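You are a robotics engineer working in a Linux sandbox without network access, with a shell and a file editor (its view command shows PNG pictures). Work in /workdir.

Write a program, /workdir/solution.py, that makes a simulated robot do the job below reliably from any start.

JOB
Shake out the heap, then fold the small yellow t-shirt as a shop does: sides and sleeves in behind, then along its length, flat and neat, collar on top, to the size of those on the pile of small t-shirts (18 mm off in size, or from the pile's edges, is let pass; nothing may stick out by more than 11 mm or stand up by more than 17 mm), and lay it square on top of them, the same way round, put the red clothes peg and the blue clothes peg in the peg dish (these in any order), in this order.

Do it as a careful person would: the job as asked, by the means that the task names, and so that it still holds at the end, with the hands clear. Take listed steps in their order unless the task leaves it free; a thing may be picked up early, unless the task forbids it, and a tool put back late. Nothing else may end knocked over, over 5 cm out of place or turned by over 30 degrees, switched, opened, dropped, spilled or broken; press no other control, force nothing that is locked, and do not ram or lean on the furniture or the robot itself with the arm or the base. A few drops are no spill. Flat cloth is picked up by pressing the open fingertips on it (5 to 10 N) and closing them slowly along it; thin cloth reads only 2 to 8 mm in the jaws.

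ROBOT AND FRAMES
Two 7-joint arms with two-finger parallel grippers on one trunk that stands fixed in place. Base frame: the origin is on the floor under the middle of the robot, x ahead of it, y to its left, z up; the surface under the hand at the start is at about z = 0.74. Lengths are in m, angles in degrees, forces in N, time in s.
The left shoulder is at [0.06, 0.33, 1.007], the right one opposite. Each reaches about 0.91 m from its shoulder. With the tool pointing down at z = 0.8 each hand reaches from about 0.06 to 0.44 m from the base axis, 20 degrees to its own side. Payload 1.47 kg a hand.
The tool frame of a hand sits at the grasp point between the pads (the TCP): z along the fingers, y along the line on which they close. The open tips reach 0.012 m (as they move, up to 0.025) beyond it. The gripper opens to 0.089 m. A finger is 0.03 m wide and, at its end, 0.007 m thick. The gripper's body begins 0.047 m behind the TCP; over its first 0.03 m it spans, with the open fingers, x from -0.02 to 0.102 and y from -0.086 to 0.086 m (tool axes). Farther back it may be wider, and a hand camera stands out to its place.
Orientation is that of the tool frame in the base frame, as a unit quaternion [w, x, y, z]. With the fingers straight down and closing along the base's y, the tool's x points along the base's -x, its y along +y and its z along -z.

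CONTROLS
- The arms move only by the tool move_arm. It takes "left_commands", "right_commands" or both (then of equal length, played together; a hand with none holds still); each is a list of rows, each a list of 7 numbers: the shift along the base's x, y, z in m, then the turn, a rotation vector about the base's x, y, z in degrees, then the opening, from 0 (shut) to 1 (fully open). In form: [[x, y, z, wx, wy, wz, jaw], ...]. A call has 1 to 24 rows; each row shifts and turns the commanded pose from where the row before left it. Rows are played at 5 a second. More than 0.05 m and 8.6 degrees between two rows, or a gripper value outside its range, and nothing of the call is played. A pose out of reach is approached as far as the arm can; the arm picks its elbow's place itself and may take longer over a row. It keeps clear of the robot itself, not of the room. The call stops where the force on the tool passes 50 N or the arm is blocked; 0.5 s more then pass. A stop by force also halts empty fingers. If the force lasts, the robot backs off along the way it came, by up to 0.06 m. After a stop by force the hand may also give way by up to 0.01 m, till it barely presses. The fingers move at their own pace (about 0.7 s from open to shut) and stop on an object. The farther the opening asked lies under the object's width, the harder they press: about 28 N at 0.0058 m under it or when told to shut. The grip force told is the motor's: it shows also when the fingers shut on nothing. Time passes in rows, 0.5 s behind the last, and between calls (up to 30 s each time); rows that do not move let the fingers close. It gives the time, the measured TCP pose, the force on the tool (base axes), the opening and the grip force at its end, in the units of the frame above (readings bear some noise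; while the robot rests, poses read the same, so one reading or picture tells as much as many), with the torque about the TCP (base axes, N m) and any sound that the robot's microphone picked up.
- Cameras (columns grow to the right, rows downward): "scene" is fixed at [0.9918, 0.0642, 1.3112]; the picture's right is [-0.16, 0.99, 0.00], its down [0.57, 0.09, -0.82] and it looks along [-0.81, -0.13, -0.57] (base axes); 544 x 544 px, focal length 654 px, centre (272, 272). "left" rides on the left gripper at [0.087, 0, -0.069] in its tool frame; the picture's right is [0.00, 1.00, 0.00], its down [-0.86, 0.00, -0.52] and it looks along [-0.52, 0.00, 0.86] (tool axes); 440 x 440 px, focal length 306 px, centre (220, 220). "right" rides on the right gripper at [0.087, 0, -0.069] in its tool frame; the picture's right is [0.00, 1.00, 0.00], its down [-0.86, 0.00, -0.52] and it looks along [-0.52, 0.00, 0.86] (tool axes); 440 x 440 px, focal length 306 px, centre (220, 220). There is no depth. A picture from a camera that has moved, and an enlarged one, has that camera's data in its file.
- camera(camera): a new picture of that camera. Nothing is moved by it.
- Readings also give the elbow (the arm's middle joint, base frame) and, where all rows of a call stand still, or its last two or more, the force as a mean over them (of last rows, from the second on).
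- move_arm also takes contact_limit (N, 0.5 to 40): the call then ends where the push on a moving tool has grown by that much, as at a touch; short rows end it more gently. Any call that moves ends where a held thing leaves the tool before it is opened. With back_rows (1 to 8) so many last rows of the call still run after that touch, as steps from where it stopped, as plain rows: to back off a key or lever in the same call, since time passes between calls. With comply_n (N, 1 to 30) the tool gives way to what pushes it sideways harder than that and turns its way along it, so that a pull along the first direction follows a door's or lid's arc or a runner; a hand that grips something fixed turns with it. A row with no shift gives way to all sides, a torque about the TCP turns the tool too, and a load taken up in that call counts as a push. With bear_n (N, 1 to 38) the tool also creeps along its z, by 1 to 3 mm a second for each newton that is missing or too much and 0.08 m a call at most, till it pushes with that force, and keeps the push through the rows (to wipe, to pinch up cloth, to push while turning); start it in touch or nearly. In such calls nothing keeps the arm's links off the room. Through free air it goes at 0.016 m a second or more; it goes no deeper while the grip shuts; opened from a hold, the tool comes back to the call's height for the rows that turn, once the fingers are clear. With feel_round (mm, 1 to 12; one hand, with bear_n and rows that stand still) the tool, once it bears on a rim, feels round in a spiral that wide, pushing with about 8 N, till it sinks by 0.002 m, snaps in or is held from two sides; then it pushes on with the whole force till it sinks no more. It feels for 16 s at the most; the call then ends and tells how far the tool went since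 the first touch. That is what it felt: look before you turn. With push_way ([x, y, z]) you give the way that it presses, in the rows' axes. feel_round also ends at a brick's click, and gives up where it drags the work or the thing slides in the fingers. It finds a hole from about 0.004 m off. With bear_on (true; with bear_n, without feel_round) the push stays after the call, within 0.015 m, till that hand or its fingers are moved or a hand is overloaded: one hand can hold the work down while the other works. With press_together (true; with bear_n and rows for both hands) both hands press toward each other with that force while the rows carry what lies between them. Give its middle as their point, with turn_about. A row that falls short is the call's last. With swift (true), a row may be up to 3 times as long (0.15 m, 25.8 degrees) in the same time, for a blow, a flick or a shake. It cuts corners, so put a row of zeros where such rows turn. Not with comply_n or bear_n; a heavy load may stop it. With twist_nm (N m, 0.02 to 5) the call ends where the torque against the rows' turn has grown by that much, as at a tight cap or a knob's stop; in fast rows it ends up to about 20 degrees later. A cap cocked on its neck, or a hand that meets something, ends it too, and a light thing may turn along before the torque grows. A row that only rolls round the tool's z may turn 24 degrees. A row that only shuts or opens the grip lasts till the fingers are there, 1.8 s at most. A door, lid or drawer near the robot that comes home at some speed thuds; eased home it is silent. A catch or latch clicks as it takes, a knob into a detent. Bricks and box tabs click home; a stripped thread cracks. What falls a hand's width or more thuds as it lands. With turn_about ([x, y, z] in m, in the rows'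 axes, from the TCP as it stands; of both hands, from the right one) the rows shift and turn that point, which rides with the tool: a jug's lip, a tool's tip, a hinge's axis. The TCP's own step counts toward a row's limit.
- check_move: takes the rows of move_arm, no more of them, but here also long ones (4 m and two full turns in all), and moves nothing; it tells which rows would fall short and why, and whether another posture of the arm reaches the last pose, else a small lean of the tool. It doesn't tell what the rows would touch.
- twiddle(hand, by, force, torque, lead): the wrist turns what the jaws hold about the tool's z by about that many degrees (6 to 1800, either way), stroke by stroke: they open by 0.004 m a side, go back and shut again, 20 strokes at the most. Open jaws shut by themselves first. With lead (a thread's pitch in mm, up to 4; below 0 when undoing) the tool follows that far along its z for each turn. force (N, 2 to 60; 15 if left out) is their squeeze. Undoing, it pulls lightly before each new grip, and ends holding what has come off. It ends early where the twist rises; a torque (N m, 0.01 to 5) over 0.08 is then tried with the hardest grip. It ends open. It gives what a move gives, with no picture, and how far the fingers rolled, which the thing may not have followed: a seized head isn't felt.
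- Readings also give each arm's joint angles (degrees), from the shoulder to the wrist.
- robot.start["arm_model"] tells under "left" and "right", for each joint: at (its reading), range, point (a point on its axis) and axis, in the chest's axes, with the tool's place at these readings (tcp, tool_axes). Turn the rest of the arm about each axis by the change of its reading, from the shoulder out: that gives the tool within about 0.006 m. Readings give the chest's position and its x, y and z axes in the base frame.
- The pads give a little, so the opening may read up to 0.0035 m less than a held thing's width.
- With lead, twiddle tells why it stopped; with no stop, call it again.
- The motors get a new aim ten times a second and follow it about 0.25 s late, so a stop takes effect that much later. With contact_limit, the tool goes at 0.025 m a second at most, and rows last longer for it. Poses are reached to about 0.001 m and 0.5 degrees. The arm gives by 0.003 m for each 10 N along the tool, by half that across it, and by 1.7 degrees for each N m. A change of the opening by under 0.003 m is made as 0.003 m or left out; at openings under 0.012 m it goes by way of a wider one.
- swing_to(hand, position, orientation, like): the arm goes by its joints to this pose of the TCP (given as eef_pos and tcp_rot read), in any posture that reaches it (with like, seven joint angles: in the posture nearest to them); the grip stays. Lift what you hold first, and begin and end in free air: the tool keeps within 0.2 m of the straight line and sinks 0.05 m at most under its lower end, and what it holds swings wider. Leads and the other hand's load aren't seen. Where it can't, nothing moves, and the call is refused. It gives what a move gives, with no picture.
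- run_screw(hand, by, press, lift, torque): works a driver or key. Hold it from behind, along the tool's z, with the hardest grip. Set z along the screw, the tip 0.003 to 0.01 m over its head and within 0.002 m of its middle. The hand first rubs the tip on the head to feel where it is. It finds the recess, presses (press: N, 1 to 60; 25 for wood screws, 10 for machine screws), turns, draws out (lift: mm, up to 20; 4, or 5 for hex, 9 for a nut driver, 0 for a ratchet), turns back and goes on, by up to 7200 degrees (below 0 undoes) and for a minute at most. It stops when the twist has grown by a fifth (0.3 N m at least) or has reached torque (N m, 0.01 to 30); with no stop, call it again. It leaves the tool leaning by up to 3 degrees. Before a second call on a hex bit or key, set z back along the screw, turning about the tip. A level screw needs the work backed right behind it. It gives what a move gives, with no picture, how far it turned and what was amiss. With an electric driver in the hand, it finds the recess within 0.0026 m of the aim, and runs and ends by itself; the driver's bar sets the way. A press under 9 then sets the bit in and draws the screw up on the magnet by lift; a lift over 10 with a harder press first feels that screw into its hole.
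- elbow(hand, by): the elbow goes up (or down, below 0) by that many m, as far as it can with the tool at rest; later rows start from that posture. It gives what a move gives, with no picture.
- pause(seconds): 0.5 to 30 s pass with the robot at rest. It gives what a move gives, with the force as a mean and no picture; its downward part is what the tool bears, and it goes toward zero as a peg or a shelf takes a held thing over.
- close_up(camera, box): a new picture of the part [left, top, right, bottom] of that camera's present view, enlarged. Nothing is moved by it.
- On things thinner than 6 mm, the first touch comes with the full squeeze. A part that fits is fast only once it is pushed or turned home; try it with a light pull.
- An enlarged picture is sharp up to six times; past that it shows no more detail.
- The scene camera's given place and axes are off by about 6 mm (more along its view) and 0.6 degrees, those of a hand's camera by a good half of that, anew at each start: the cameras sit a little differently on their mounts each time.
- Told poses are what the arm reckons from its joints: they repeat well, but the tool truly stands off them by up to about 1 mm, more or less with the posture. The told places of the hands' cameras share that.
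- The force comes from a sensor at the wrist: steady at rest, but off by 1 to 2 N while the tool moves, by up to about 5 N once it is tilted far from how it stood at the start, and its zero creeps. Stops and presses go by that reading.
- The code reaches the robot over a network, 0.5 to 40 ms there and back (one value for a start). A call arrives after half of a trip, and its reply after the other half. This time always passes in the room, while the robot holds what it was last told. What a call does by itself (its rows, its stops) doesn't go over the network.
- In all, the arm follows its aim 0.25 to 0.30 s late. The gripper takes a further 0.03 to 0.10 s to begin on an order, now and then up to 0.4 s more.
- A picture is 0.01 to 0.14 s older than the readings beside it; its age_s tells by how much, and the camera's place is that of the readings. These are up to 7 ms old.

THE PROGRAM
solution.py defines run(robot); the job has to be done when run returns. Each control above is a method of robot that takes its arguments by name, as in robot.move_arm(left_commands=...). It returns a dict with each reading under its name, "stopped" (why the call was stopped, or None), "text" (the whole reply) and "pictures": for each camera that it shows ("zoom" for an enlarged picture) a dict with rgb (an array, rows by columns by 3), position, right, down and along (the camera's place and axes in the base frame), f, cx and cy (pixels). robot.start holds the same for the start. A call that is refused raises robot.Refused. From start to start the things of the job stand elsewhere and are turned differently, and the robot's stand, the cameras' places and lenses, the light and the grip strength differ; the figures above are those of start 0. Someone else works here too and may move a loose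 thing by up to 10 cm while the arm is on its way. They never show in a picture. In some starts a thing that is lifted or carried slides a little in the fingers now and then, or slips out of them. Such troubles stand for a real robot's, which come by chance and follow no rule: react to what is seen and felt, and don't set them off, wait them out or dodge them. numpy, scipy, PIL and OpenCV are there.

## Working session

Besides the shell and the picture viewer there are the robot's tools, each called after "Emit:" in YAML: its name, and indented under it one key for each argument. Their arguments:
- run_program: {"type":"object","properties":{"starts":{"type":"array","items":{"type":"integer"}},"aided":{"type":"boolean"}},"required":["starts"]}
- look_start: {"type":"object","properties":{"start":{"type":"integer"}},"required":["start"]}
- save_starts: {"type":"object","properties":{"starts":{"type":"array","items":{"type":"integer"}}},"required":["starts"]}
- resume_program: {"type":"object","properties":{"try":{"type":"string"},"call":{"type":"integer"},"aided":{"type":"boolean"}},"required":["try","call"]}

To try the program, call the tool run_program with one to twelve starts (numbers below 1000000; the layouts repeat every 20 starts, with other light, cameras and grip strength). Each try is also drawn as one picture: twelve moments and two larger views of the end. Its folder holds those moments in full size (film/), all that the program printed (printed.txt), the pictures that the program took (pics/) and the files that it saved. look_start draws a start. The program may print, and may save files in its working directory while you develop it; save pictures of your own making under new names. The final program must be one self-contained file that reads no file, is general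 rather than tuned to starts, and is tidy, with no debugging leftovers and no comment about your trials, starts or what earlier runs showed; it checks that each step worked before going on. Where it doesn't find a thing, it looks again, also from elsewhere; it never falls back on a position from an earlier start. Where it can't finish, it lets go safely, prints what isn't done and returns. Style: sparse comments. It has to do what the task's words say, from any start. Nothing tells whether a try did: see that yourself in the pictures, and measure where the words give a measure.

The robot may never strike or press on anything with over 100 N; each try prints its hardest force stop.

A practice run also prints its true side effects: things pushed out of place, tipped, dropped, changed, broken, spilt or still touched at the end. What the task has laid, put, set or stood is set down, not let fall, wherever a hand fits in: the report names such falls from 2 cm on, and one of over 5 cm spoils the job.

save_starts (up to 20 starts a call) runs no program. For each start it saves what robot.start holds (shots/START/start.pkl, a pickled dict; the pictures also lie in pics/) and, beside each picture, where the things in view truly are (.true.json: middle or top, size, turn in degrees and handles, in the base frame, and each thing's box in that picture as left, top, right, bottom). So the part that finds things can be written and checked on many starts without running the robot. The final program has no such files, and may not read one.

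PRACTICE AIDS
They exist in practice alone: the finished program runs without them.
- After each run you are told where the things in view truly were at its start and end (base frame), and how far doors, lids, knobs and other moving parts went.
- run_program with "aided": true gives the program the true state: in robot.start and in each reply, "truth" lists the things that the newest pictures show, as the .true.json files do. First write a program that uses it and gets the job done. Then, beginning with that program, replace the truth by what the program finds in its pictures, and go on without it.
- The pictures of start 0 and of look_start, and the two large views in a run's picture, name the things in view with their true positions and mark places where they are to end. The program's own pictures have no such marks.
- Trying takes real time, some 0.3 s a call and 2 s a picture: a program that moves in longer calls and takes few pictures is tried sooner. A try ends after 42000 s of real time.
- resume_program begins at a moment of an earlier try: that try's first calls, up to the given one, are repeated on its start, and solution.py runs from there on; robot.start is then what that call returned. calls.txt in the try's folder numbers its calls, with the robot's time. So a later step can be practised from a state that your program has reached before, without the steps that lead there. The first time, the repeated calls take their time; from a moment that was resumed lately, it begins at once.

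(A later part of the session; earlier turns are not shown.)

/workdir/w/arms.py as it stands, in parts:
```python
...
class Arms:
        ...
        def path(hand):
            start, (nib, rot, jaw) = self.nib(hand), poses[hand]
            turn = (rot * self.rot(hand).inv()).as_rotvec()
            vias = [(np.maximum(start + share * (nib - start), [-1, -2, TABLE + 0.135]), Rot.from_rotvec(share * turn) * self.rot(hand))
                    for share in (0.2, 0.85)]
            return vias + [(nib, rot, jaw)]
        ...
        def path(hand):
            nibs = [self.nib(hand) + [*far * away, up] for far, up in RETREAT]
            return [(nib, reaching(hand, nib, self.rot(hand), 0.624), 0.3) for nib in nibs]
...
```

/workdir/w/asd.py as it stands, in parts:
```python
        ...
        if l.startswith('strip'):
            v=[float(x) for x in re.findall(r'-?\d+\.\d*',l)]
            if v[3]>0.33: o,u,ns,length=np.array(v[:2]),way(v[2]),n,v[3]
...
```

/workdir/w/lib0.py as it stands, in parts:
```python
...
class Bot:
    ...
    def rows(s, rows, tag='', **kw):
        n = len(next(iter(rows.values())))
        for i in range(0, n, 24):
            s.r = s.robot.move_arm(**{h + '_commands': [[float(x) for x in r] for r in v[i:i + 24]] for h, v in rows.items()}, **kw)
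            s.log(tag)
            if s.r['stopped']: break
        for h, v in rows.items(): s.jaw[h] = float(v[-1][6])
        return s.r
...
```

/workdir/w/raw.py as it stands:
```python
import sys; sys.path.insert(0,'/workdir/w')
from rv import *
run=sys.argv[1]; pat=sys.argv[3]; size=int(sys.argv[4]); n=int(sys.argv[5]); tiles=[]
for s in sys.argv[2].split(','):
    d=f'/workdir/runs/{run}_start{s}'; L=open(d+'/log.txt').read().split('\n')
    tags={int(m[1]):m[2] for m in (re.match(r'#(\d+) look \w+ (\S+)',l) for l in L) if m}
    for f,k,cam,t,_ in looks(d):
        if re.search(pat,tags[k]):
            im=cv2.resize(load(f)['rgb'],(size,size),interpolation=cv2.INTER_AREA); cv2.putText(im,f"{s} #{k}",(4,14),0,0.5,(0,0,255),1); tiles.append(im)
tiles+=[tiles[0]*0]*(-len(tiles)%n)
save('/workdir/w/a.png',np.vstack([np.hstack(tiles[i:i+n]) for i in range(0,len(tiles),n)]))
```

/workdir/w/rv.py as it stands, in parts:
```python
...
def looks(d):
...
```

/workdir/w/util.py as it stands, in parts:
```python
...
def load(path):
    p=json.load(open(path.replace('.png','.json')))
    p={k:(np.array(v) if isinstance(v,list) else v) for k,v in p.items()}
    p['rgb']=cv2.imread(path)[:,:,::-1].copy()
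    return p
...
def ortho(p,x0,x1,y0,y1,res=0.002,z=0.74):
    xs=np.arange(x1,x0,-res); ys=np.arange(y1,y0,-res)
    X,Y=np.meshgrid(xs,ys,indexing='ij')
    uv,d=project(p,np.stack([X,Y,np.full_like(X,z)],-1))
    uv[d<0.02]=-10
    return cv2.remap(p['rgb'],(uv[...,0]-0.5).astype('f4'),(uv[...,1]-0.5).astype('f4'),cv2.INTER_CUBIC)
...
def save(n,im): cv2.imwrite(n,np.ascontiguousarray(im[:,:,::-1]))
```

```bash
cd /workdir; cat w/strip.py; cat > w/pf.py <<'E'
import sys,re,glob,numpy as np
R={}
for d in sorted(sum([glob.glob('runs/%s_*'%p) for p in sys.argv[1:]],[])):
    L=[l for l in open(d+'/log.txt').read().split('\n') if l.startswith('#') and ' look ' not in l]
    for i,l in enumerate(L[:-2]):
        t=l.split()[2]
        if t.endswith('pinch.travel') and L[i+1].split()[2].endswith('.pinch') and L[i+2].split()[2].endswith('.pinch'):
            P=lambda l:{m[0]:(np.array(m[1].split(),float),np.array(m[2].split(),float),float(m[3])) for m in re.findall(r'([lr]):\[([^]]*)\] F\[([^]]*)\] w([0-9.]+)',l)}
            a,b,c=P(l),P(L[i+1]),P(L[i+2])
            for h in b:
                if h in c: R.setdefault((t.split('.')[-3],h),[]).append((b[h][1][2],c[h][2],d[-3:]))
for k,v in R.items():
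    v=sorted(v); print(k,len(v),' '.join(f"{f:.1f}:{w*1000:.0f}"+(f'({s})' if w<0.001 else '') for f,w,s in v))
E
python3 w/pf.py 025 027
```

```text
import sys; sys.path.insert(0,'/workdir/w')
from rv import *
run=sys.argv[1]; rows=[]; W=0.28; H=0.54; res=0.0012
for s in sys.argv[2].split(','):
    d=f'/workdir/runs/{run}_start{s}'; L=open(d+'/log.txt').read().split('\n')
    i=next(i for i,l in enumerate(L) if l.startswith('strip')); m=re.match(r'strip \[\s*(\S+)\s+(\S+)\s*\] (\S+) (\S+)',L[i]); o=np.array([float(m[1]),float(m[2])]); a=np.radians(float(m[3])); u=np.array([np.cos(a),np.sin(a)]); v=np.array([-u[1],u[0]])
    n=max(int(x[1]) for x in (re.match(r'#(\d+) look',l) for l in L[:i]) if x)
    ls=looks(d); k=next(k for k,l in enumerate(ls) if l[1]==n); col=[]
    for kk,top,h,z in ((k,0.52,H,0.748),(k+3,0.43,0.33,0.757)):
        f,_,_,t,_=ls[kk]; p=load(f)
        if kk>k: top=(np.array(t['neck'][:2])-o)@u+0.07
        A,B=np.meshgrid(top-np.arange(int(h/res))*res,W/2-np.arange(int(W/res))*res,indexing='ij'); P=np.dstack([o+A[...,None]*u+B[...,None]*v,np.full(A.shape,z)])
        uv,_=project(p,P.reshape(-1,3)); uv=uv.reshape(*A.shape,2).astype('f4')-0.5; im=cv2.remap(p['rgb'],uv[...,0],uv[...,1],cv2.INTER_CUBIC).copy()
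        for nm,q in zip(['H1','H2','S1','S2','N'],t['own_corners']+[t['neck']]):
            q=np.array(q[:2])-o; c=(int((W/2-q@v)/res),int((top-q@u)/res)); cv2.circle(im,c,2,(255,0,255),-1); cv2.putText(im,nm,(c[0]+3,c[1]),0,0.35,(255,0,255),1)
        cv2.putText(im,f"{s} top {t['top_z']} N {(np.array(t['neck'][:2])-o)@u:.3f}",(4,14),0,0.45,(0,0,255),1); col.append(im)
    rows.append(np.vstack(col))
save('/workdir/w/a.png',np.hstack(rows))
('shake_out', 'r') 30 0.3:5 0.4:4 1.4:2 1.6:6 2.2:4 2.6:6 2.6:6 2.6:6 2.7:5 2.8:6 2.9:7 3.4:5 3.7:3 3.7:6 3.8:5 3.8:6 4.3:6 4.5:5 4.9:5 5.0:6 5.6:6 5.8:5 6.1:7 6.3:6 6.3:6 7.9:5 8.5:6 10.5:4 12.0:4 12.1:2
('spread', 'l') 71 -0.2:4 0.0:4 0.1:4 0.2:4 0.2:4 0.2:4 0.3:3 0.4:4 0.4:4 0.4:5 0.5:0(814) 0.5:4 0.5:4 0.6:4 0.6:4 0.9:4 1.1:4 1.1:5 1.2:6 1.3:3 1.3:4 1.3:4 1.4:3 1.4:4 1.4:4 1.4:4 1.5:4 1.6:4 1.6:4 1.7:3 1.7:4 1.8:3 1.8:4 1.8:4 1.9:3 1.9:3 1.9:4 2.0:5 2.1:4 2.1:4 2.3:2 2.3:2 2.3:3 2.3:4 2.3:4 2.5:4 2.5:4 2.5:4 2.5:4 2.5:4 2.6:4 2.7:4 2.8:3 2.8:4 3.3:3 3.4:4 3.6:4 3.7:5 4.4:3 4.4:4 4.6:6 4.7:4 5.0:4 5.1:4 5.1:5 5.1:7 5.4:4 6.6:7 6.8:5 7.4:4 9.7:2
('spread', 'r') 71 -0.2:4 -0.1:3 0.0:2 0.0:3 0.0:4 0.0:4 0.2:4 0.2:4 0.3:2 0.3:4 0.5:3 0.5:4 0.5:4 0.6:4 0.6:4 0.8:3 0.9:3 1.0:2 1.1:4 1.1:4 1.3:3 1.3:4 1.3:4 1.4:4 1.5:3 1.6:3 1.6:4 1.7:3 1.7:4 1.8:2 1.8:4 1.8:4 2.0:4 2.1:3 2.1:4 2.2:4 2.3:3 2.3:4 2.3:4 2.4:0(810) 2.4:4 2.4:4 2.5:4 2.5:4 2.5:4 2.6:4 2.6:4 2.7:5 2.8:3 2.9:4 2.9:4 2.9:4 2.9:5 3.0:4 3.0:4 3.2:4 3.3:2 3.3:3 3.4:2 3.6:4 3.6:4 3.7:4 3.8:3 3.8:4 3.8:4 3.9:3 3.9:4 4.0:4 4.1:0(817) 4.4:4 5.8:4
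('fold_side', 'l') 38 0.1:3 0.2:0(809) 0.6:0(809) 1.1:0(809) 1.4:4 1.5:3 1.7:3 1.7:4 1.8:3 1.9:3 1.9:4 2.0:3 2.1:4 2.4:3 2.4:3 2.5:4 2.6:3 2.8:3 2.8:4 2.9:3 2.9:3 3.2:2 3.3:4 3.4:3 3.6:2 3.6:3 3.7:3 3.7:3 4.1:2 4.2:3 4.2:4 4.3:3 4.8:4 5.0:2 5.1:3 5.4:2 6.2:0(811) 6.8:4
('fold_side', 'r') 38 0.2:4 0.6:4 0.6:4 0.9:4 1.9:3 2.0:4 2.0:5 2.1:5 2.2:4 2.4:4 2.5:5 2.5:7 2.7:4 2.8:4 2.8:4 2.8:4 2.9:4 2.9:4 3.0:4 3.0:4 3.0:4 3.1:3 3.1:4 3.1:6 3.3:4 3.3:4 3.3:4 3.5:4 3.9:3 3.9:4 4.0:4 4.1:4 4.1:4 4.5:4 4.5:5 4.7:4 6.6:4 8.0:2
```

```bash
cd /workdir; cat > w/fl.py <<'E'
import sys; sys.path.insert(0,'/workdir/w')
from rv import *
size=int(sys.argv[2]); rows=[]; W=0.8
for rs in sys.argv[1].split(','):
    run,s=rs.split(':'); d=f'/workdir/runs/{run}_start{s}'; L=open(d+'/log.txt').read().split('\n'); F={n:(f,t) for f,n,c,t,_ in looks(d)}; n=0; row=[]
    for i,l in enumerate(L):
        m=re.match(r'#(\d+) look',l)
        if m: n=int(m[1])
        if l.startswith('survey'): b=[float(x) for x in re.findall(r'-?\d+\.\d*',l)][3:5]
        if l.startswith('STATE'):
            f,t=F[n]; x0,y0=b[0]+0.2,b[1]-0.03; im=ortho(load(f),x0-W/2,x0+W/2,y0-W/2,y0+W/2,W/size,0.745)[:size,:size].copy()
            uv=lambda q:(int((y0+W/2-q[1])/W*size),int((x0+W/2-q[0])/W*size))
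            if t:
                for nm,q in zip(['H','H','S','S','N'],t['own_corners']+[t['neck']]):
                    cv2.putText(im,nm,(uv(q)[0]-3,uv(q)[1]+3),0,0.4,(255,0,255),1)
            for k in L[i+1:i+6]:
                if k.startswith('  stand'): cv2.circle(im,uv([float(x) for x in re.findall(r'-?\d+\.\d*',k)]),4,(0,0,255),1)
            cv2.putText(im,f"{s} #{n} {l.split()[1]}",(4,12),0,0.42,(0,0,255),1); row.append(im)
    rows.append(row[1:])
n=max(map(len,rows)); z=np.zeros((size,size,3),'u1')
save('/workdir/w/a.png',np.vstack([np.hstack(r+[z]*(n-len(r))) for r in rows]))
E
rm -f w/a.png; python3 w/fl.py 027:801,027:812,027:814,027:816,027:817,027:819 280
```

```text
(no output)
```

View /workdir/w/a.png

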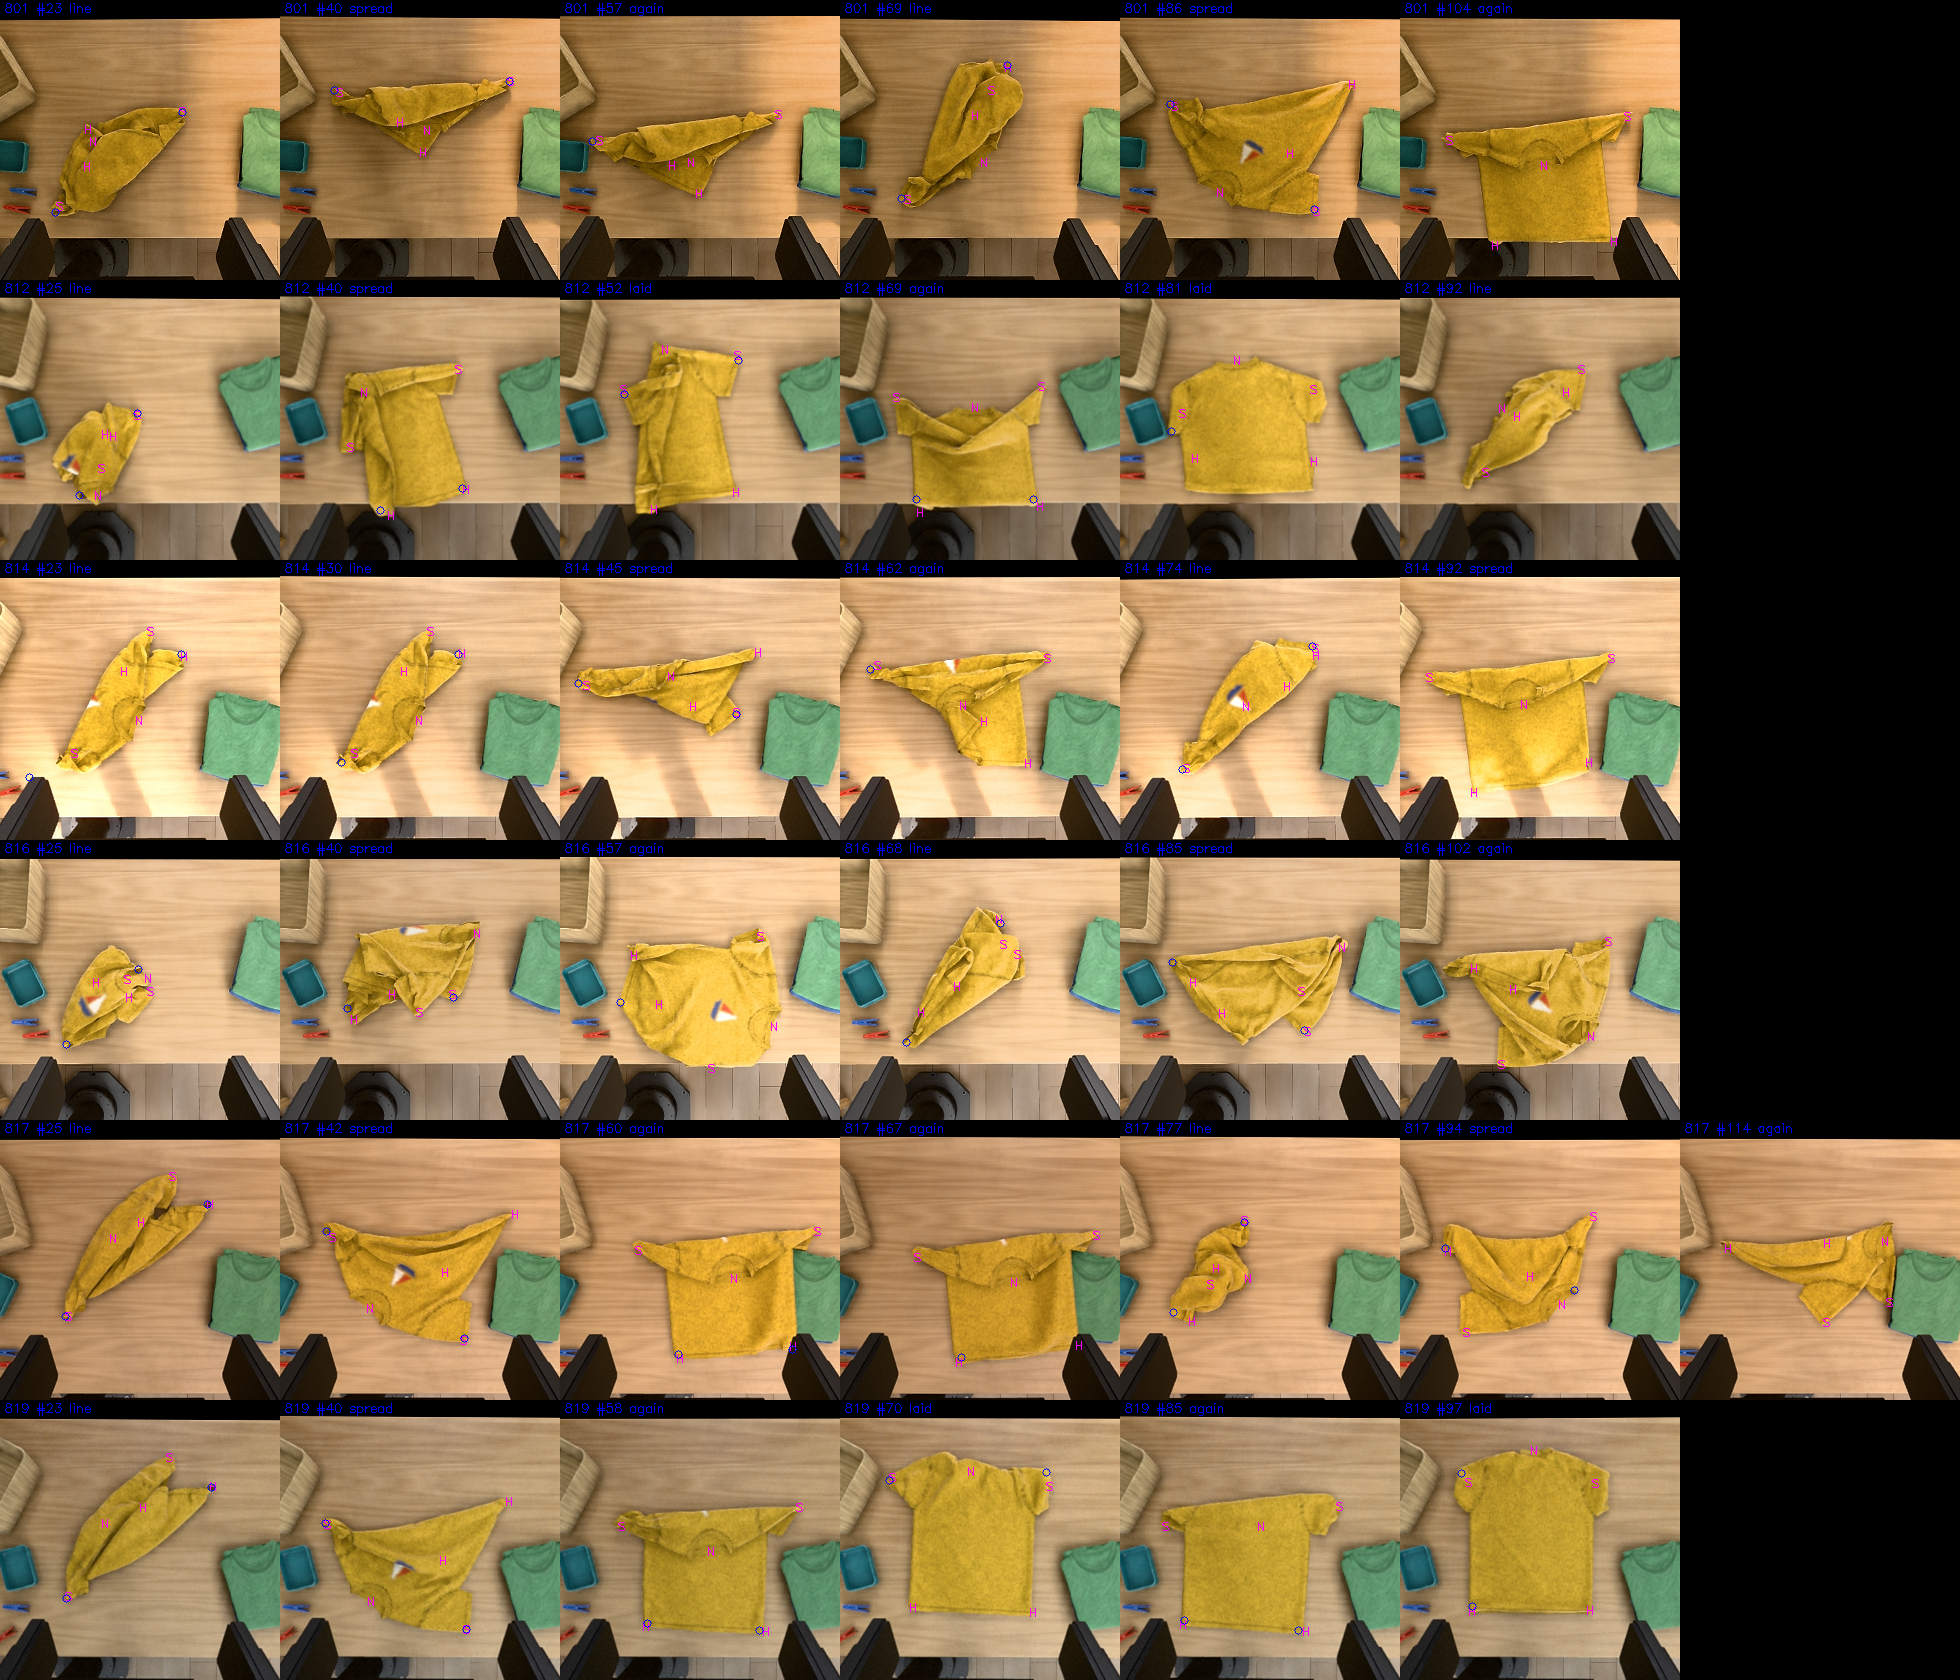

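```bash
cd /workdir; rm -f w/a.png; python3 w/raw.py 027 805,806,810,811,815,819 'lift|stack\.packet' 330 6; for s in 805 806 810 811 815 819; do echo == $s; grep -E "^(strip|packet|RESULT|  back|SLIDE|PATTED|WORST|  behind|  seat)" runs/027_start$s/log.txt | sed 's/np.float64//g; s/\(\.[0-9][0-9][0-9][0-9]\)[0-9]*/\1/g' | cut -c1-150; done
```

```text
== 805
strip [ 0.402 -0.237] -1.2634 0.4918 [0.19  0.196 0.202 0.206 0.208 0.208 0.21  0.21  0.212 0.212 0.212 0.212 0.21  0.212 0.21  0.208 0.212 0.214 0.21
SLIDE [ 0.602 -0.242] [ 0.042 -0.001] 0 0.0
strip [ 0.443 -0.235] -1.6692 0.4728 [0.002 0.186 0.192 0.2   0.204 0.208 0.212 0.214 0.212 0.212 0.212 0.216 0.214 0.216 0.216 0.214 0.212 0.212 0.21
  seat {'left': ((-0.0024), (0.0045)), 'right': ((-0.0028), (0.0034))}
  back 0.19 collar 0.2908 seen 0.2995 skew [ 0.005 -0.005] [-0.127  0.091] [-0.103  0.106]
strip [ 0.492 -0.257] -2.0158 0.2601 [-2.     0.2    0.212  0.21   0.208  0.208  0.208  0.212  0.216  0.214  0.214  0.214  0.214  0.204  0.128 -2.    
packet [ 0.619 -0.264] -0.7123 0.2533 0.2074
SLIDE [ 0.619 -0.264] [-0.053  0.057] -74.6438 0.0
packet [ 0.57  -0.209] -75.1635 0.2535 0.2093
SLIDE [ 0.57  -0.209] [-0.004  0.059] -74.8365 0.0
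packet [ 0.57  -0.149] -148.8487 0.2557 0.2087
packet [ 0.569 -0.15 ] -148.7944 0.2594 0.208
  seat {'left': (-0.0022, (0.0069)), 'right': (-0.0022, (0.0058))}
  behind 0.004
packet [ 0.577 -0.153] -136.3325 0.2477 0.2463
packet [ 0.577 -0.154] -136.678 0.2475 0.2478
WORST inf
== 806
strip [ 0.407 -0.231] -5.0762 0.4883 [0.195 0.197 0.199 0.199 0.201 0.201 0.207 0.207 0.209 0.211 0.211 0.212 0.209 0.209 0.209 0.209 0.209 0.213 0.22
SLIDE [ 0.607 -0.249] [ 0.037 -0.003] 0 0.0
strip [ 0.449 -0.23 ] -6.0364 0.4659 [0.052 0.195 0.197 0.199 0.199 0.203 0.205 0.205 0.211 0.213 0.211 0.211 0.213 0.213 0.213 0.211 0.209 0.212 0.21
  seat {'left': ((-0.0031), (0.0032)), 'right': ((-0.0033), (0.0033))}
  back 0.19 collar 0.2839 seen 0.2967 skew [ 0.003 -0.005] [-0.139  0.096] [-0.112  0.12 ]
strip [ 0.493 -0.248] -8.4898 0.2559 [-2.     0.203  0.21   0.21   0.209  0.212  0.21   0.213  0.221  0.227  0.229  0.233  0.233  0.171  0.    -2.    
packet [ 0.616 -0.268] -8.2537 0.2488 0.2083
SLIDE [ 0.616 -0.268] [-0.037  0.054] -80.8732 0.0
packet [ 0.58  -0.218] -88.872 0.2498 0.2127
SLIDE [ 0.58  -0.218] [-0.001  0.058] -81.128 0.0
packet [ 0.578 -0.16 ] -169.0339 0.2507 0.2074
packet [ 0.578 -0.16 ] -168.9127 0.2518 0.2082
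  seat {'left': (-0.0022, (0.0066)), 'right': (-0.0022, (0.0061))}
  behind 0.0
packet [ 0.526 -0.455] 30.4446 0.2357 0.2088
RESULT [ 0.002  0.005 -0.008 -0.   ] (array([-0.001, -0.002]), (-0.7377)) [0.236 0.209]
WORST 0.0082
PATTED
packet [ 0.527 -0.456] 29.4971 0.2391 0.2111
RESULT [ 0.005  0.006 -0.008 -0.002] (array([-0.   , -0.003]), (-1.6852)) [0.239 0.211]
packet [ 0.526 -0.456] 29.721 0.2397 0.2116
packet [ 0.622 -0.635] 3.2474 0.237 0.2115
packet [ 0.632 -0.661] 3.3134 0.2374 0.2107
packet [ 0.649 -0.663] 5.793 0.2386 0.2111
== 810
strip [ 0.36 -0.24] 6.2517 0.4749 [0.211 0.215 0.216 0.219 0.221 0.223 0.224 0.225 0.228 0.228 0.23  0.231 0.228 0.229 0.228 0.227 0.228 0.23  0.232 0
  seat {'left': ((-0.0030), (0.0039)), 'right': ((-0.0025), (0.0037))}
  back 0.065 collar 0.4179 seen 0.4418 skew [-0.    -0.004] [-0.114  0.154] [-0.116  0.113]
strip [ 0.537 -0.221] 4.0891 0.2626 [-2.    -2.    -2.    -2.    -2.    -2.    -2.    -2.     0.223  0.226  0.227  0.225  0.228  0.23   0.234  0.236  
packet [ 0.667 -0.21 ] 5.359 0.2606 0.2316
SLIDE [ 0.667 -0.21 ] [-0.042  0.025] -77.6795 0.0
packet [ 0.627 -0.191] -69.7911 0.2571 0.2311
SLIDE [ 0.627 -0.191] [-0.002  0.031] -80.2089 0.0
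packet [ 0.626 -0.166] -148.6147 0.2573 0.2288
packet [ 0.627 -0.166] -148.4617 0.2573 0.2298
  seat {'left': (-0.0022, (0.0060)), 'right': (-0.0022, (0.0068))}
  behind 0.0
packet [ 0.459 -0.489] 31.573 0.2602 0.2385
RESULT [ 0.038  0.023 -0.011  0.006] (array([-0.014, -0.007]), (5.7046)) [0.26  0.238]
SLIDE [ 0.451 -0.495] [0.018 0.018] -5.7046 0.041
packet [ 0.478 -0.475] 23.0248 0.2543 0.2358
RESULT [0.023 0.011 0.006 0.009] (array([ 0.009, -0.002]), (-2.8435)) [0.254 0.236]
SLIDE [ 0.462 -0.482] [0.007 0.005] 2.8435 0.041
packet [ 0.484 -0.47 ] 23.8405 0.2384 0.2383
RESULT [-0.021  0.011  0.005  0.009] (array([ 0.016, -0.001]), (-2.0279)) [0.238 0.238]
SLIDE [ 0.481 -0.472] [-0.012 -0.005] 2.0279 0.041
packet [ 0.483 -0.47 ] 23.7939 0.2426 0.24
RESULT [-0.015  0.012  0.007  0.011] (array([0.015, 0.   ]), (-2.0744)) [0.243 0.24 ]
WORST 0.0149
PATTED
packet [ 0.481 -0.471] 23.1375 0.2443 0.2393
RESULT [-0.009  0.012  0.005  0.011] (array([0.014, 0.   ]), (-2.7308)) [0.244 0.239]
packet [ 0.479 -0.474] 20.6837 0.2596 0.2413
packet [ 0.499 -0.526] 4.9756 0.2443 0.2406
packet [ 0.504 -0.556] 5.6389 0.2481 0.2333
packet [ 0.513 -0.555] 7.5073 0.2436 0.2341
== 811
strip [ 0.42  -0.197] -2.9796 0.4633 [0.182 0.184 0.192 0.196 0.196 0.198 0.202 0.204 0.204 0.204 0.202 0.2   0.198 0.206 0.208 0.206 0.206 0.214 0.22
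SLIDE [ 0.62  -0.207] [ 0.04  -0.002] 0 0.0
strip [ 0.461 -0.193] -4.3662 0.4516 [0.066 0.158 0.188 0.194 0.192 0.2   0.201 0.202 0.204 0.206 0.208 0.207 0.209 0.207 0.205 0.211 0.211 0.207 0.20
  seat {'left': (-0.0022, (0.0060)), 'right': (-0.0022, (0.0057))}
  back 0.18 collar 0.2796 seen 0.2828 skew [ 0.009 -0.018] [-0.125  0.126] [-0.109  0.121]
strip [ 0.506 -0.202] -5.7289 0.2384 [-2.     0.185  0.211  0.207  0.209  0.211  0.211  0.209  0.213  0.229  0.227  0.227  0.199  0.13  -2.    -2.    
packet [ 0.624 -0.218] -8.0241 0.2373 0.2092
SLIDE [ 0.624 -0.218] [-0.015  0.029] -85.9879 0.0
packet [ 0.61  -0.189] -91.8074 0.2408 0.209
SLIDE [ 0.61  -0.189] [-0.001  0.015] -44.0963 0.0
packet [ 0.61  -0.174] -135.2106 0.2433 0.2062
SLIDE [ 0.61  -0.174] [-0.001  0.014] -44.7894 0.0
packet [ 0.611 -0.161] -179.0753 0.2407 0.2043
packet [ 0.611 -0.161] -178.7473 0.2402 0.2042
  seat {'left': (-0.0022, (0.0057)), 'right': (-0.0022, (0.0068))}
  behind 0.0006
packet [ 0.525 -0.434] 22.3079 0.2304 0.1884
RESULT [-0.011 -0.017  0.004  0.032] (array([0.01, 0.02]), (-8.8559)) [0.23  0.188]
SLIDE [ 0.52  -0.431] [ 0.006 -0.025] 8.856 0.041
packet [ 0.529 -0.461] 27.7066 0.2453 0.1871
RESULT [ 0.008  0.003 -0.001  0.002] (array([-0.   , -0.005]), (-3.4572)) [0.245 0.187]
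WORST inf
PATTED
packet [ 0.527 -0.458] 25.8421 0.245 0.1951
RESULT [ 0.01   0.004 -0.001 -0.   ] (array([-0.   , -0.002]), (-5.3217)) [0.245 0.195]
packet [ 0.527 -0.458] 25.8571 0.2446 0.1942
packet [ 0.584 -0.642] 7.145 0.2445 0.1915
packet [ 0.592 -0.665] 10.1792 0.2425 0.1924
packet [ 0.592 -0.668] 10.3967 0.2453 0.1927
packet [ 0.595 -0.667] 10.3405 0.2415 0.1923
packet [ 0.594 -0.668] 10.7617 0.2433 0.193
packet [ 0.594 -0.668] 10.6991 0.2436 0.1922
== 815
strip [ 0.35  -0.254] -5.8265 0.4679 [0.183 0.189 0.193 0.195 0.201 0.203 0.205 0.207 0.209 0.215 0.211 0.213 0.215 0.219 0.217 0.221 0.221 0.223 0.22
SLIDE [ 0.549 -0.274] [ 0.048 -0.005] 0 0.0
strip [ 0.397 -0.255] -6.6745 0.4321 [-2.     0.155  0.186  0.191  0.197  0.2    0.204  0.207  0.211  0.209  0.211  0.213  0.216  0.219  0.224  0.222 
  seat {'left': ((-0.0025), (0.0045)), 'right': ((-0.0030), (0.0031))}
  back 0.15 collar 0.2901 seen 0.3285 skew [ 0.006 -0.003] [-0.119  0.136] [-0.11   0.112]
strip [ 0.478 -0.27 ] -9.3849 0.2581 [-2.    -2.    -2.     0.216  0.22   0.218  0.22   0.226  0.229  0.231  0.232  0.231  0.232  0.231  0.222  0.173 
packet [ 0.604 -0.292] -6.8686 0.2478 0.224
SLIDE [ 0.604 -0.292] [-0.054  0.071] -71.5657 0.0
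packet [ 0.553 -0.225] -77.2869 0.2454 0.225
SLIDE [ 0.553 -0.225] [-0.003  0.075] -72.7131 0.0
packet [ 0.55  -0.152] -147.4855 0.2466 0.2254
packet [ 0.549 -0.152] -148.9146 0.2495 0.2254
  seat {'left': (-0.0022, (0.0049)), 'right': (-0.0022, (0.0073))}
  behind 0.0
packet [ 0.498 -0.463] 29.5228 0.241 0.2274
RESULT [-0.001  0.009 -0.001  0.01 ] (array([0.002, 0.001]), (-1.5142)) [0.241 0.227]
WORST 0.0104
PATTED
packet [ 0.498 -0.462] 30.1241 0.24 0.2273
RESULT [-0.003  0.008 -0.001  0.011] (array([0.003, 0.002]), (-0.9129)) [0.24  0.227]
packet [ 0.498 -0.462] 30.081 0.2412 0.2267
packet [ 0.596 -0.668] 5.6498 0.242 0.2247
packet [ 0.603 -0.692] 5.5943 0.242 0.2245
packet [ 0.618 -0.693] 10.0883 0.241 0.2244
== 819
strip [ 0.358 -0.251] -5.3203 0.4857 [0.198 0.198 0.204 0.207 0.209 0.212 0.214 0.213 0.216 0.217 0.216 0.217 0.217 0.217 0.214 0.21  0.21  0.213 0.21
  seat {'left': ((-0.0031), (0.0022)), 'right': ((-0.0033), (0.0029))}
  back 0.135 collar 0.3587 seen 0.3537 skew [-0.001 -0.003] [-0.122  0.092] [-0.107  0.101]
strip [ 0.461 -0.277] -7.4768 0.2565 [-2.    -2.    -2.    -2.     0.219  0.221  0.217  0.215  0.213  0.213  0.213  0.213  0.217  0.217  0.215  0.207 
packet [ 0.584 -0.293] -6.2882 0.2493 0.2091
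SLIDE [ 0.584 -0.293] [0.011 0.046] -76.8559 0.0
packet [ 0.596 -0.247] -81.9335 0.2496 0.2102
SLIDE [ 0.596 -0.247] [-0.001  0.047] -78.0665 0.0
packet [ 0.594 -0.201] -158.5073 0.2509 0.2069
packet [ 0.595 -0.201] -158.4474 0.2494 0.207
  seat {'left': (-0.0022, (0.0066)), 'right': (-0.0022, (0.0057))}
  behind 0.0
packet [ 0.419 -0.508] 28.6365 0.2429 0.2086
RESULT [-0.002  0.009 -0.004 -0.006] (array([ 0.002, -0.006]), (2.7050)) [0.243 0.209]
SLIDE [ 0.417 -0.51 ] [-0.002  0.007] -2.7051 0.041
packet [ 0.417 -0.505] 27.3827 0.2405 0.2066
RESULT [-0.003  0.004 -0.003 -0.006] (array([ 0.002, -0.003]), (1.4512)) [0.24  0.207]
WORST 0.0062
PATTED
packet [ 0.417 -0.506] 28.0389 0.2438 0.2066
RESULT [-0.001  0.003 -0.002 -0.006] (array([ 0.001, -0.004]), (2.1074)) [0.244 0.207]
packet [ 0.418 -0.507] 27.6125 0.2432 0.208
packet [ 0.44  -0.602] 7.8054 0.2437 0.2079
packet [ 0.443 -0.629] 7.0639 0.2421 0.2074
packet [ 0.461 -0.631] 12.8587 0.2433 0.208
```

View /workdir/w/a.png

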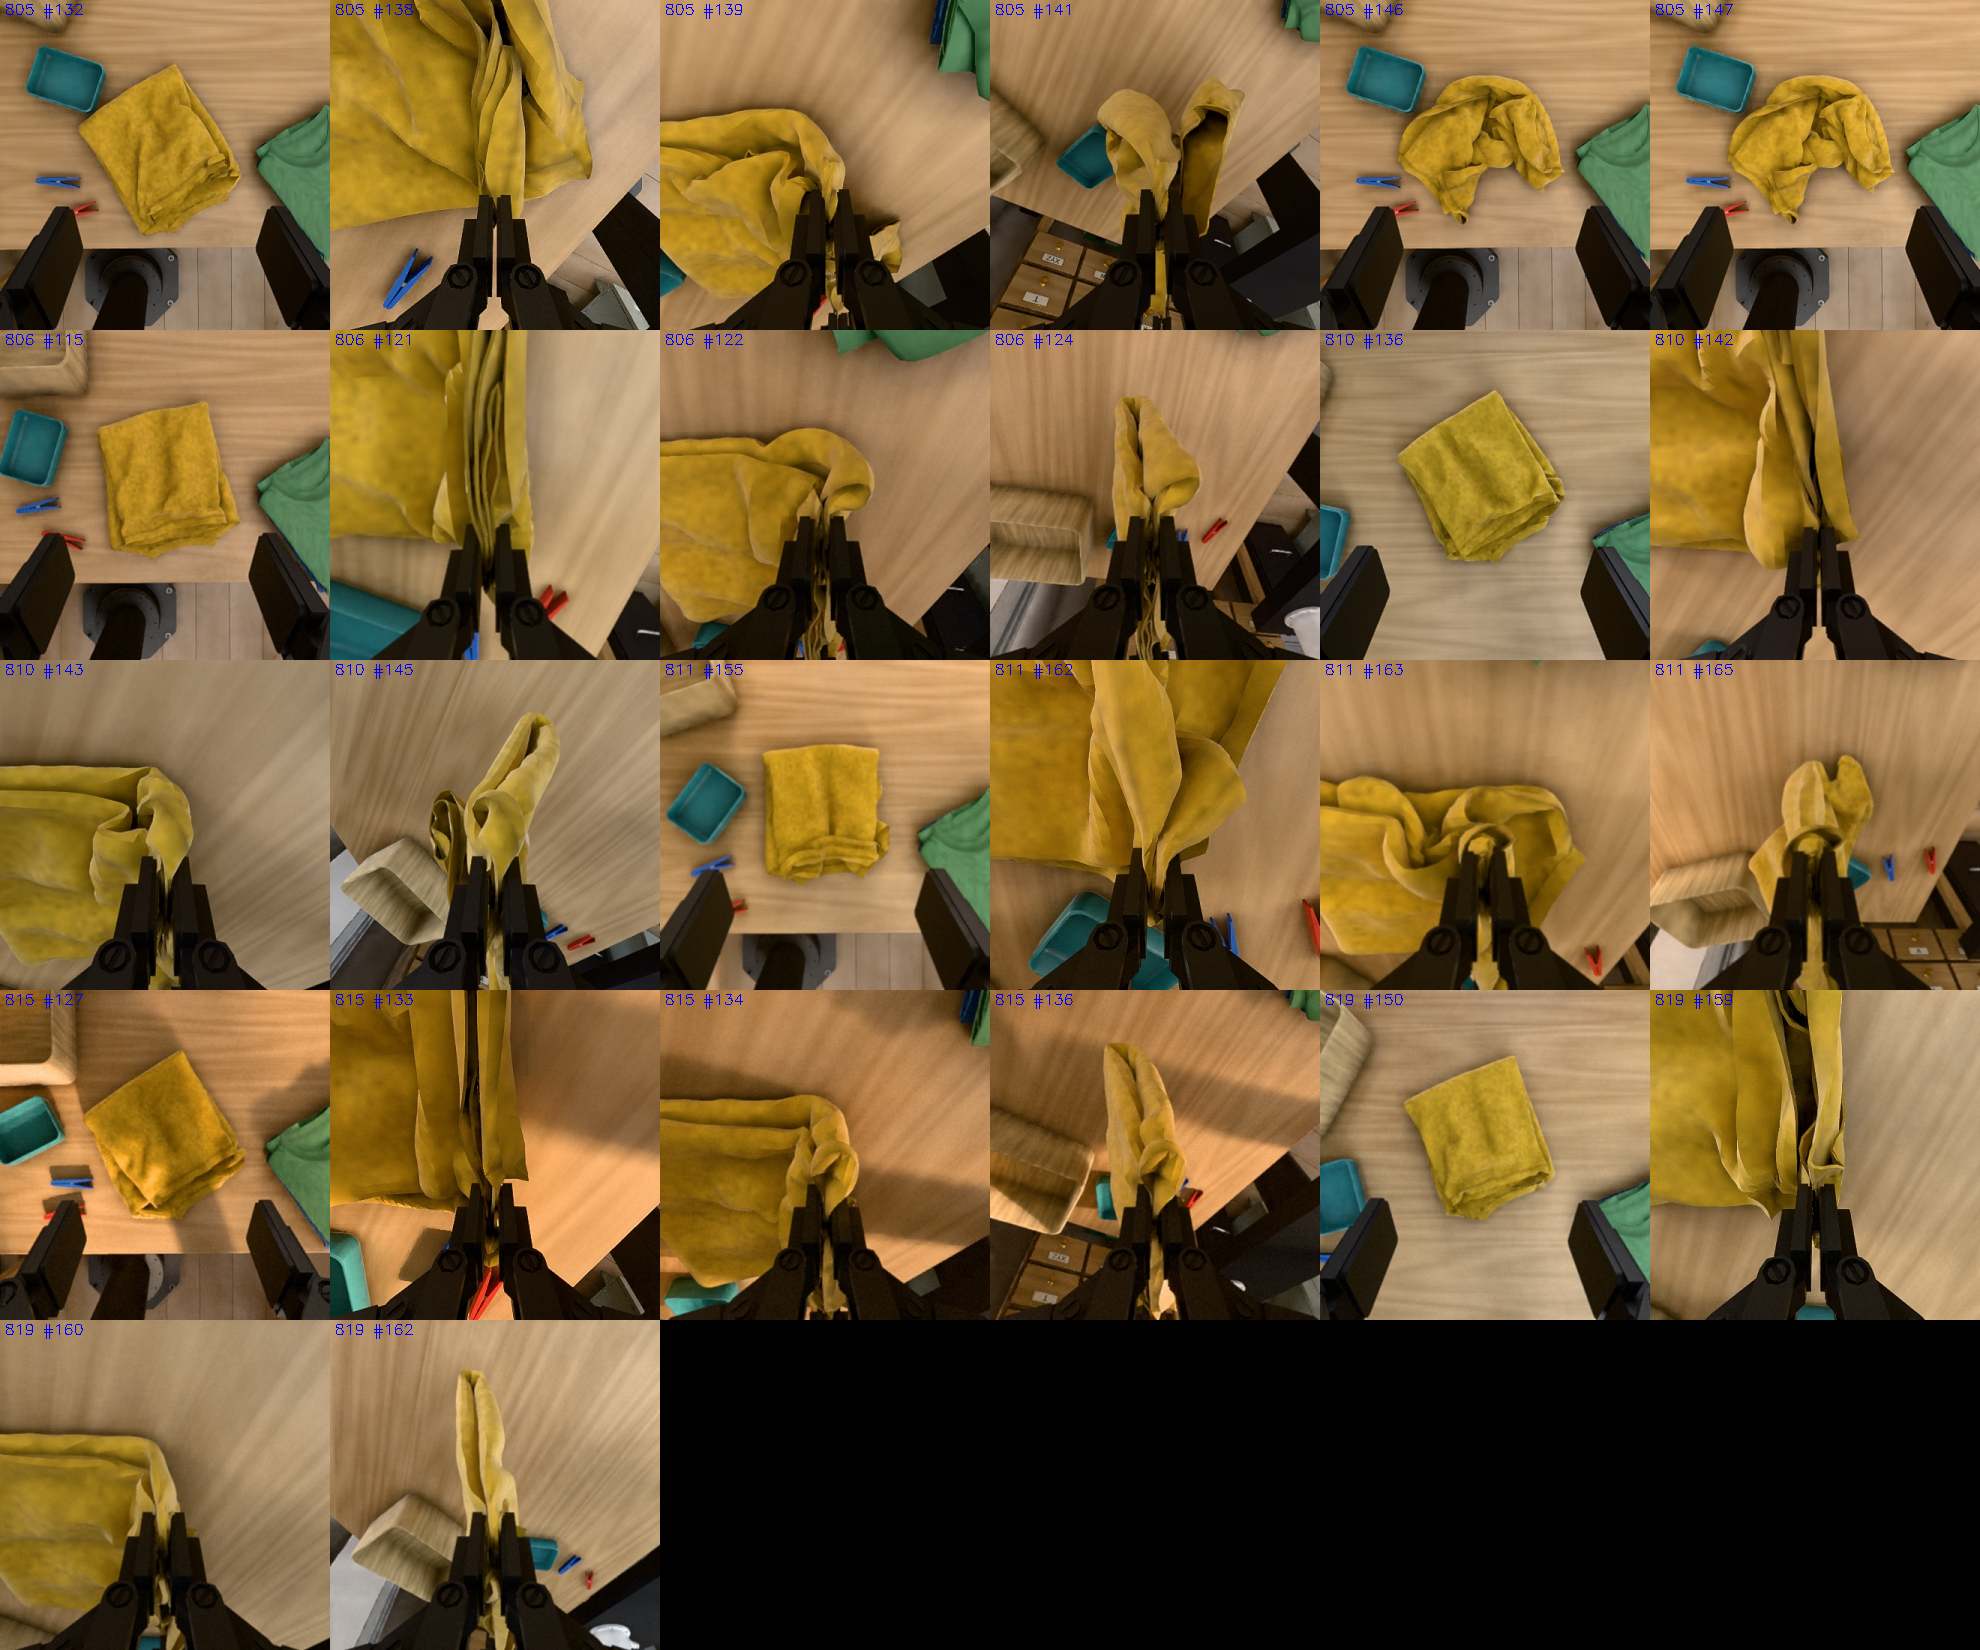

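```bash
cd /workdir; cat > w/ga.py <<'E'
import sys,re,glob,numpy as np
for d in sorted(sum([glob.glob('runs/%s_*'%p) for p in sys.argv[2:]],[])):
    L=open(d+'/log.txt').read().split('\n'); u=None; print(d[-3:],end=' ')
    rows={'l':[],'r':[]}
    for l in L:
        if l.startswith('packet' if sys.argv[1]=='lift' else 'strip'):
            v=[float(x) for x in re.findall(r'-?\d+\.\d*',l)]; a=np.radians(v[2]+180*(sys.argv[1]=='lift')); u=np.array([np.cos(a),np.sin(a),0])
        if l.startswith('#') and sys.argv[1]+'.gather' in l:
            for m in re.findall(r'([lr]):\[([^]]*)\] F\[([^]]*)\] T\[([^]]*)\] w([0-9.]+)',l):
                p,F,T=(np.array(x.split(),float) for x in m[1:4]); n=np.cross([0,0,1],u)
                rows[m[0]].append((p,F,T,float(m[4]),u,n))
    for h in 'lr':
        R=rows[h]
        if not R: continue
        F0,T0=R[0][1],R[0][2]
        print('\n   ',h,' | '.join(f"z{(p[2]-0.74)*1000:.0f} Fz{F[2]-F0[2]:.1f} Fu{(F-F0)@u:.1f} T{(T-T0)@n*1000:.0f} w{w*1000:.0f}" for p,F,T,w,u,n in R[1:]),end='')
    print()
E
python3 w/ga.py lift 025 027; rm -f w/a.png; python3 w/raw.py 027 805,810,811 'lift|stack\.packet' 480 4
```

```text
700 
    l z31 Fz2.8 Fu0.6 T0 w60 | z28 Fz5.7 Fu0.0 T160 w61 | z31 Fz6.9 Fu-1.6 T-75 w8 | z39 Fz-0.8 Fu0.6 T33 w6
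    r z28 Fz3.8 Fu-0.4 T-126 w60 | z25 Fz6.5 Fu0.1 T-85 w60 | z29 Fz11.7 Fu-3.2 T-100 w8 | z36 Fz0.6 Fu-0.1 T14 w7
702 
    l z30 Fz2.5 Fu-0.4 T-106 w60 | z27 Fz5.8 Fu-0.2 T57 w60 | z30 Fz7.7 Fu-3.4 T67 w8 | z39 Fz-0.3 Fu-0.2 T12 w4
    r z28 Fz5.0 Fu0.2 T-165 w60 | z25 Fz8.4 Fu0.4 T-132 w61 | z29 Fz17.6 Fu-4.7 T-90 w6 | z36 Fz0.4 Fu-0.2 T10 w6
703 
    l z29 Fz1.2 Fu-0.4 T-60 w60 | z27 Fz4.9 Fu-0.8 T110 w60 | z29 Fz5.1 Fu-2.1 T-79 w3 | z40 Fz0.1 Fu-0.5 T-79 w3
    r z28 Fz4.7 Fu-0.2 T-190 w60 | z25 Fz8.3 Fu0.2 T-149 w60 | z29 Fz14.3 Fu-2.9 T-130 w7 | z36 Fz0.7 Fu0.0 T10 w6
704 
    l z30 Fz3.6 Fu-0.1 T-70 w60 | z28 Fz5.7 Fu0.3 T72 w60 | z30 Fz7.3 Fu-3.5 T123 w4 | z38 Fz-0.1 Fu0.5 T104 w4
    r z28 Fz4.0 Fu0.0 T-118 w60 | z25 Fz6.1 Fu0.5 T-211 w60 | z30 Fz13.2 Fu-2.4 T-106 w8 | z36 Fz0.9 Fu0.1 T-43 w7
705 
    l z30 Fz1.6 Fu-0.4 T-55 w60 | z27 Fz4.1 Fu-0.4 T34 w60 | z30 Fz5.1 Fu-1.9 T-62 w4 | z41 Fz-0.1 Fu-0.2 T-55 w4
    r z30 Fz6.5 Fu0.9 T-242 w61 | z27 Fz13.3 Fu-0.8 T-67 w62 | z30 Fz23.6 Fu-4.8 T-221 w6 | z33 Fz3.1 Fu-0.3 T-81 w4
707 
    l z94 Fz0.1 Fu-0.0 T-9 w60 | z29 Fz1.7 Fu0.1 T-34 w60 | z27 Fz6.1 Fu0.1 T-5 w60 | z30 Fz8.1 Fu-3.9 T43 w8 | z40 Fz0.2 Fu-0.2 T-19 w4
    r z29 Fz4.9 Fu0.6 T-128 w60 | z26 Fz8.6 Fu0.7 T15 w61 | z29 Fz16.9 Fu-2.9 T-54 w8 | z35 Fz1.4 Fu0.9 T59 w7
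708 
    l z29 Fz1.9 Fu-0.4 T-63 w60 | z27 Fz5.5 Fu-0.4 T21 w60 | z30 Fz6.1 Fu-0.7 T-43 w3 | z40 Fz0.4 Fu-0.4 T-26 w2
    r z29 Fz5.4 Fu-0.2 T-290 w61 | z25 Fz8.6 Fu-0.1 T-133 w61 | z30 Fz16.1 Fu-3.1 T-221 w7 | z35 Fz2.0 Fu0.5 T-111 w5
710 
    l z31 Fz2.8 Fu-0.2 T-108 w60 | z28 Fz6.3 Fu0.1 T127 w60 | z30 Fz7.6 Fu-2.5 T7 w8 | z40 Fz0.1 Fu-0.0 T37 w3
    r z28 Fz4.5 Fu-0.3 T-212 w60 | z25 Fz8.1 Fu0.1 T-150 w61 | z29 Fz15.8 Fu-3.8 T-151 w7 | z36 Fz1.8 Fu-0.6 T-69 w6
712 
    l z29 Fz1.8 Fu0.1 T-20 w60 | z26 Fz5.1 Fu0.6 T9 w60 | z30 Fz5.9 Fu-0.0 T-31 w4 | z41 Fz0.2 Fu0.3 T70 w4
    r z29 Fz5.2 Fu0.8 T-149 w60 | z25 Fz7.9 Fu0.7 T-209 w61 | z30 Fz17.5 Fu-3.0 T-100 w9 | z37 Fz3.4 Fu0.7 T10 w7
713 
    l z30 Fz2.7 Fu-0.5 T-68 w60 | z28 Fz4.1 Fu0.0 T14 w60 | z30 Fz7.9 Fu-1.9 T26 w7 | z40 Fz-0.2 Fu-0.5 T-80 w4
    r z28 Fz4.3 Fu-0.1 T-214 w60 | z25 Fz8.3 Fu0.4 T-57 w61 | z29 Fz17.5 Fu-3.6 T-108 w7 | z36 Fz0.9 Fu-0.1 T21 w6
716 
    l z31 Fz3.4 Fu-0.6 T-140 w60 | z28 Fz6.2 Fu-0.3 T-61 w60 | z30 Fz8.5 Fu-2.5 T-80 w8 | z38 Fz0.3 Fu-0.7 T-59 w7
    r z29 Fz4.9 Fu0.1 T-160 w60 | z25 Fz11.3 Fu-1.1 T12 w61 | z29 Fz16.9 Fu-4.1 T-48 w8 | z34 Fz0.4 Fu0.2 T40 w6
718 
801 
805 
    l z29 Fz3.8 Fu-0.0 T-100 w65 | z30 Fz8.1 Fu-2.3 T4 w8 | z43 Fz0.1 Fu-0.1 T-5 w2
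    r z27 Fz4.3 Fu-0.1 T-146 w65 | z28 Fz10.5 Fu-2.2 T-30 w6 | z43 Fz0.1 Fu0.3 T-2 w5
806 
    l z28 Fz3.4 Fu0.4 T-86 w65 | z30 Fz9.0 Fu-2.9 T-112 w8 | z44 Fz0.0 Fu-0.1 T-37 w7
    r z27 Fz3.8 Fu-0.6 T-194 w65 | z29 Fz9.2 Fu-2.5 T-73 w9 | z44 Fz-0.4 Fu-0.1 T-14 w8
809 
810 
    l z28 Fz4.8 Fu0.0 T-176 w65 | z29 Fz6.4 Fu-1.6 T24 w8 | z43 Fz0.3 Fu-0.1 T19 w2
    r z28 Fz5.3 Fu0.5 T-183 w66 | z30 Fz12.4 Fu-3.6 T-78 w10 | z42 Fz0.5 Fu0.3 T-37 w7
811 
    l z92 Fz-0.2 Fu-0.4 T-39 w65 | z27 Fz3.1 Fu-0.5 T-180 w65 | z30 Fz6.2 Fu-2.9 T-147 w10 | z44 Fz-0.4 Fu-0.7 T-99 w8
    r z28 Fz5.5 Fu0.7 T-170 w66 | z30 Fz14.6 Fu-3.3 T-31 w9 | z42 Fz0.1 Fu0.2 T19 w6
812 
814 
815 
    l z27 Fz3.9 Fu0.2 T-117 w65 | z30 Fz7.0 Fu-1.9 T-22 w8 | z45 Fz-0.2 Fu-0.0 T-14 w7
    r z28 Fz6.3 Fu0.8 T-245 w66 | z31 Fz17.9 Fu-4.3 T-56 w11 | z42 Fz0.7 Fu0.4 T-14 w6
816 
817 
819 
    l z28 Fz3.6 Fu-0.4 T-200 w65 | z30 Fz7.5 Fu-2.6 T-37 w8 | z44 Fz0.4 Fu0.0 T28 w4
    r z223 Fz-0.4 Fu-0.4 T-52 w64 | z225 Fz-0.4 Fu-0.2 T-21 w64 | z91 Fz0.0 Fu0.0 T4 w64 | z27 Fz3.5 Fu0.1 T-106 w65 | z29 Fz10.5 Fu-3.2 T-31 w10 | z44 Fz0.2 Fu-0.3 T6 w7
```

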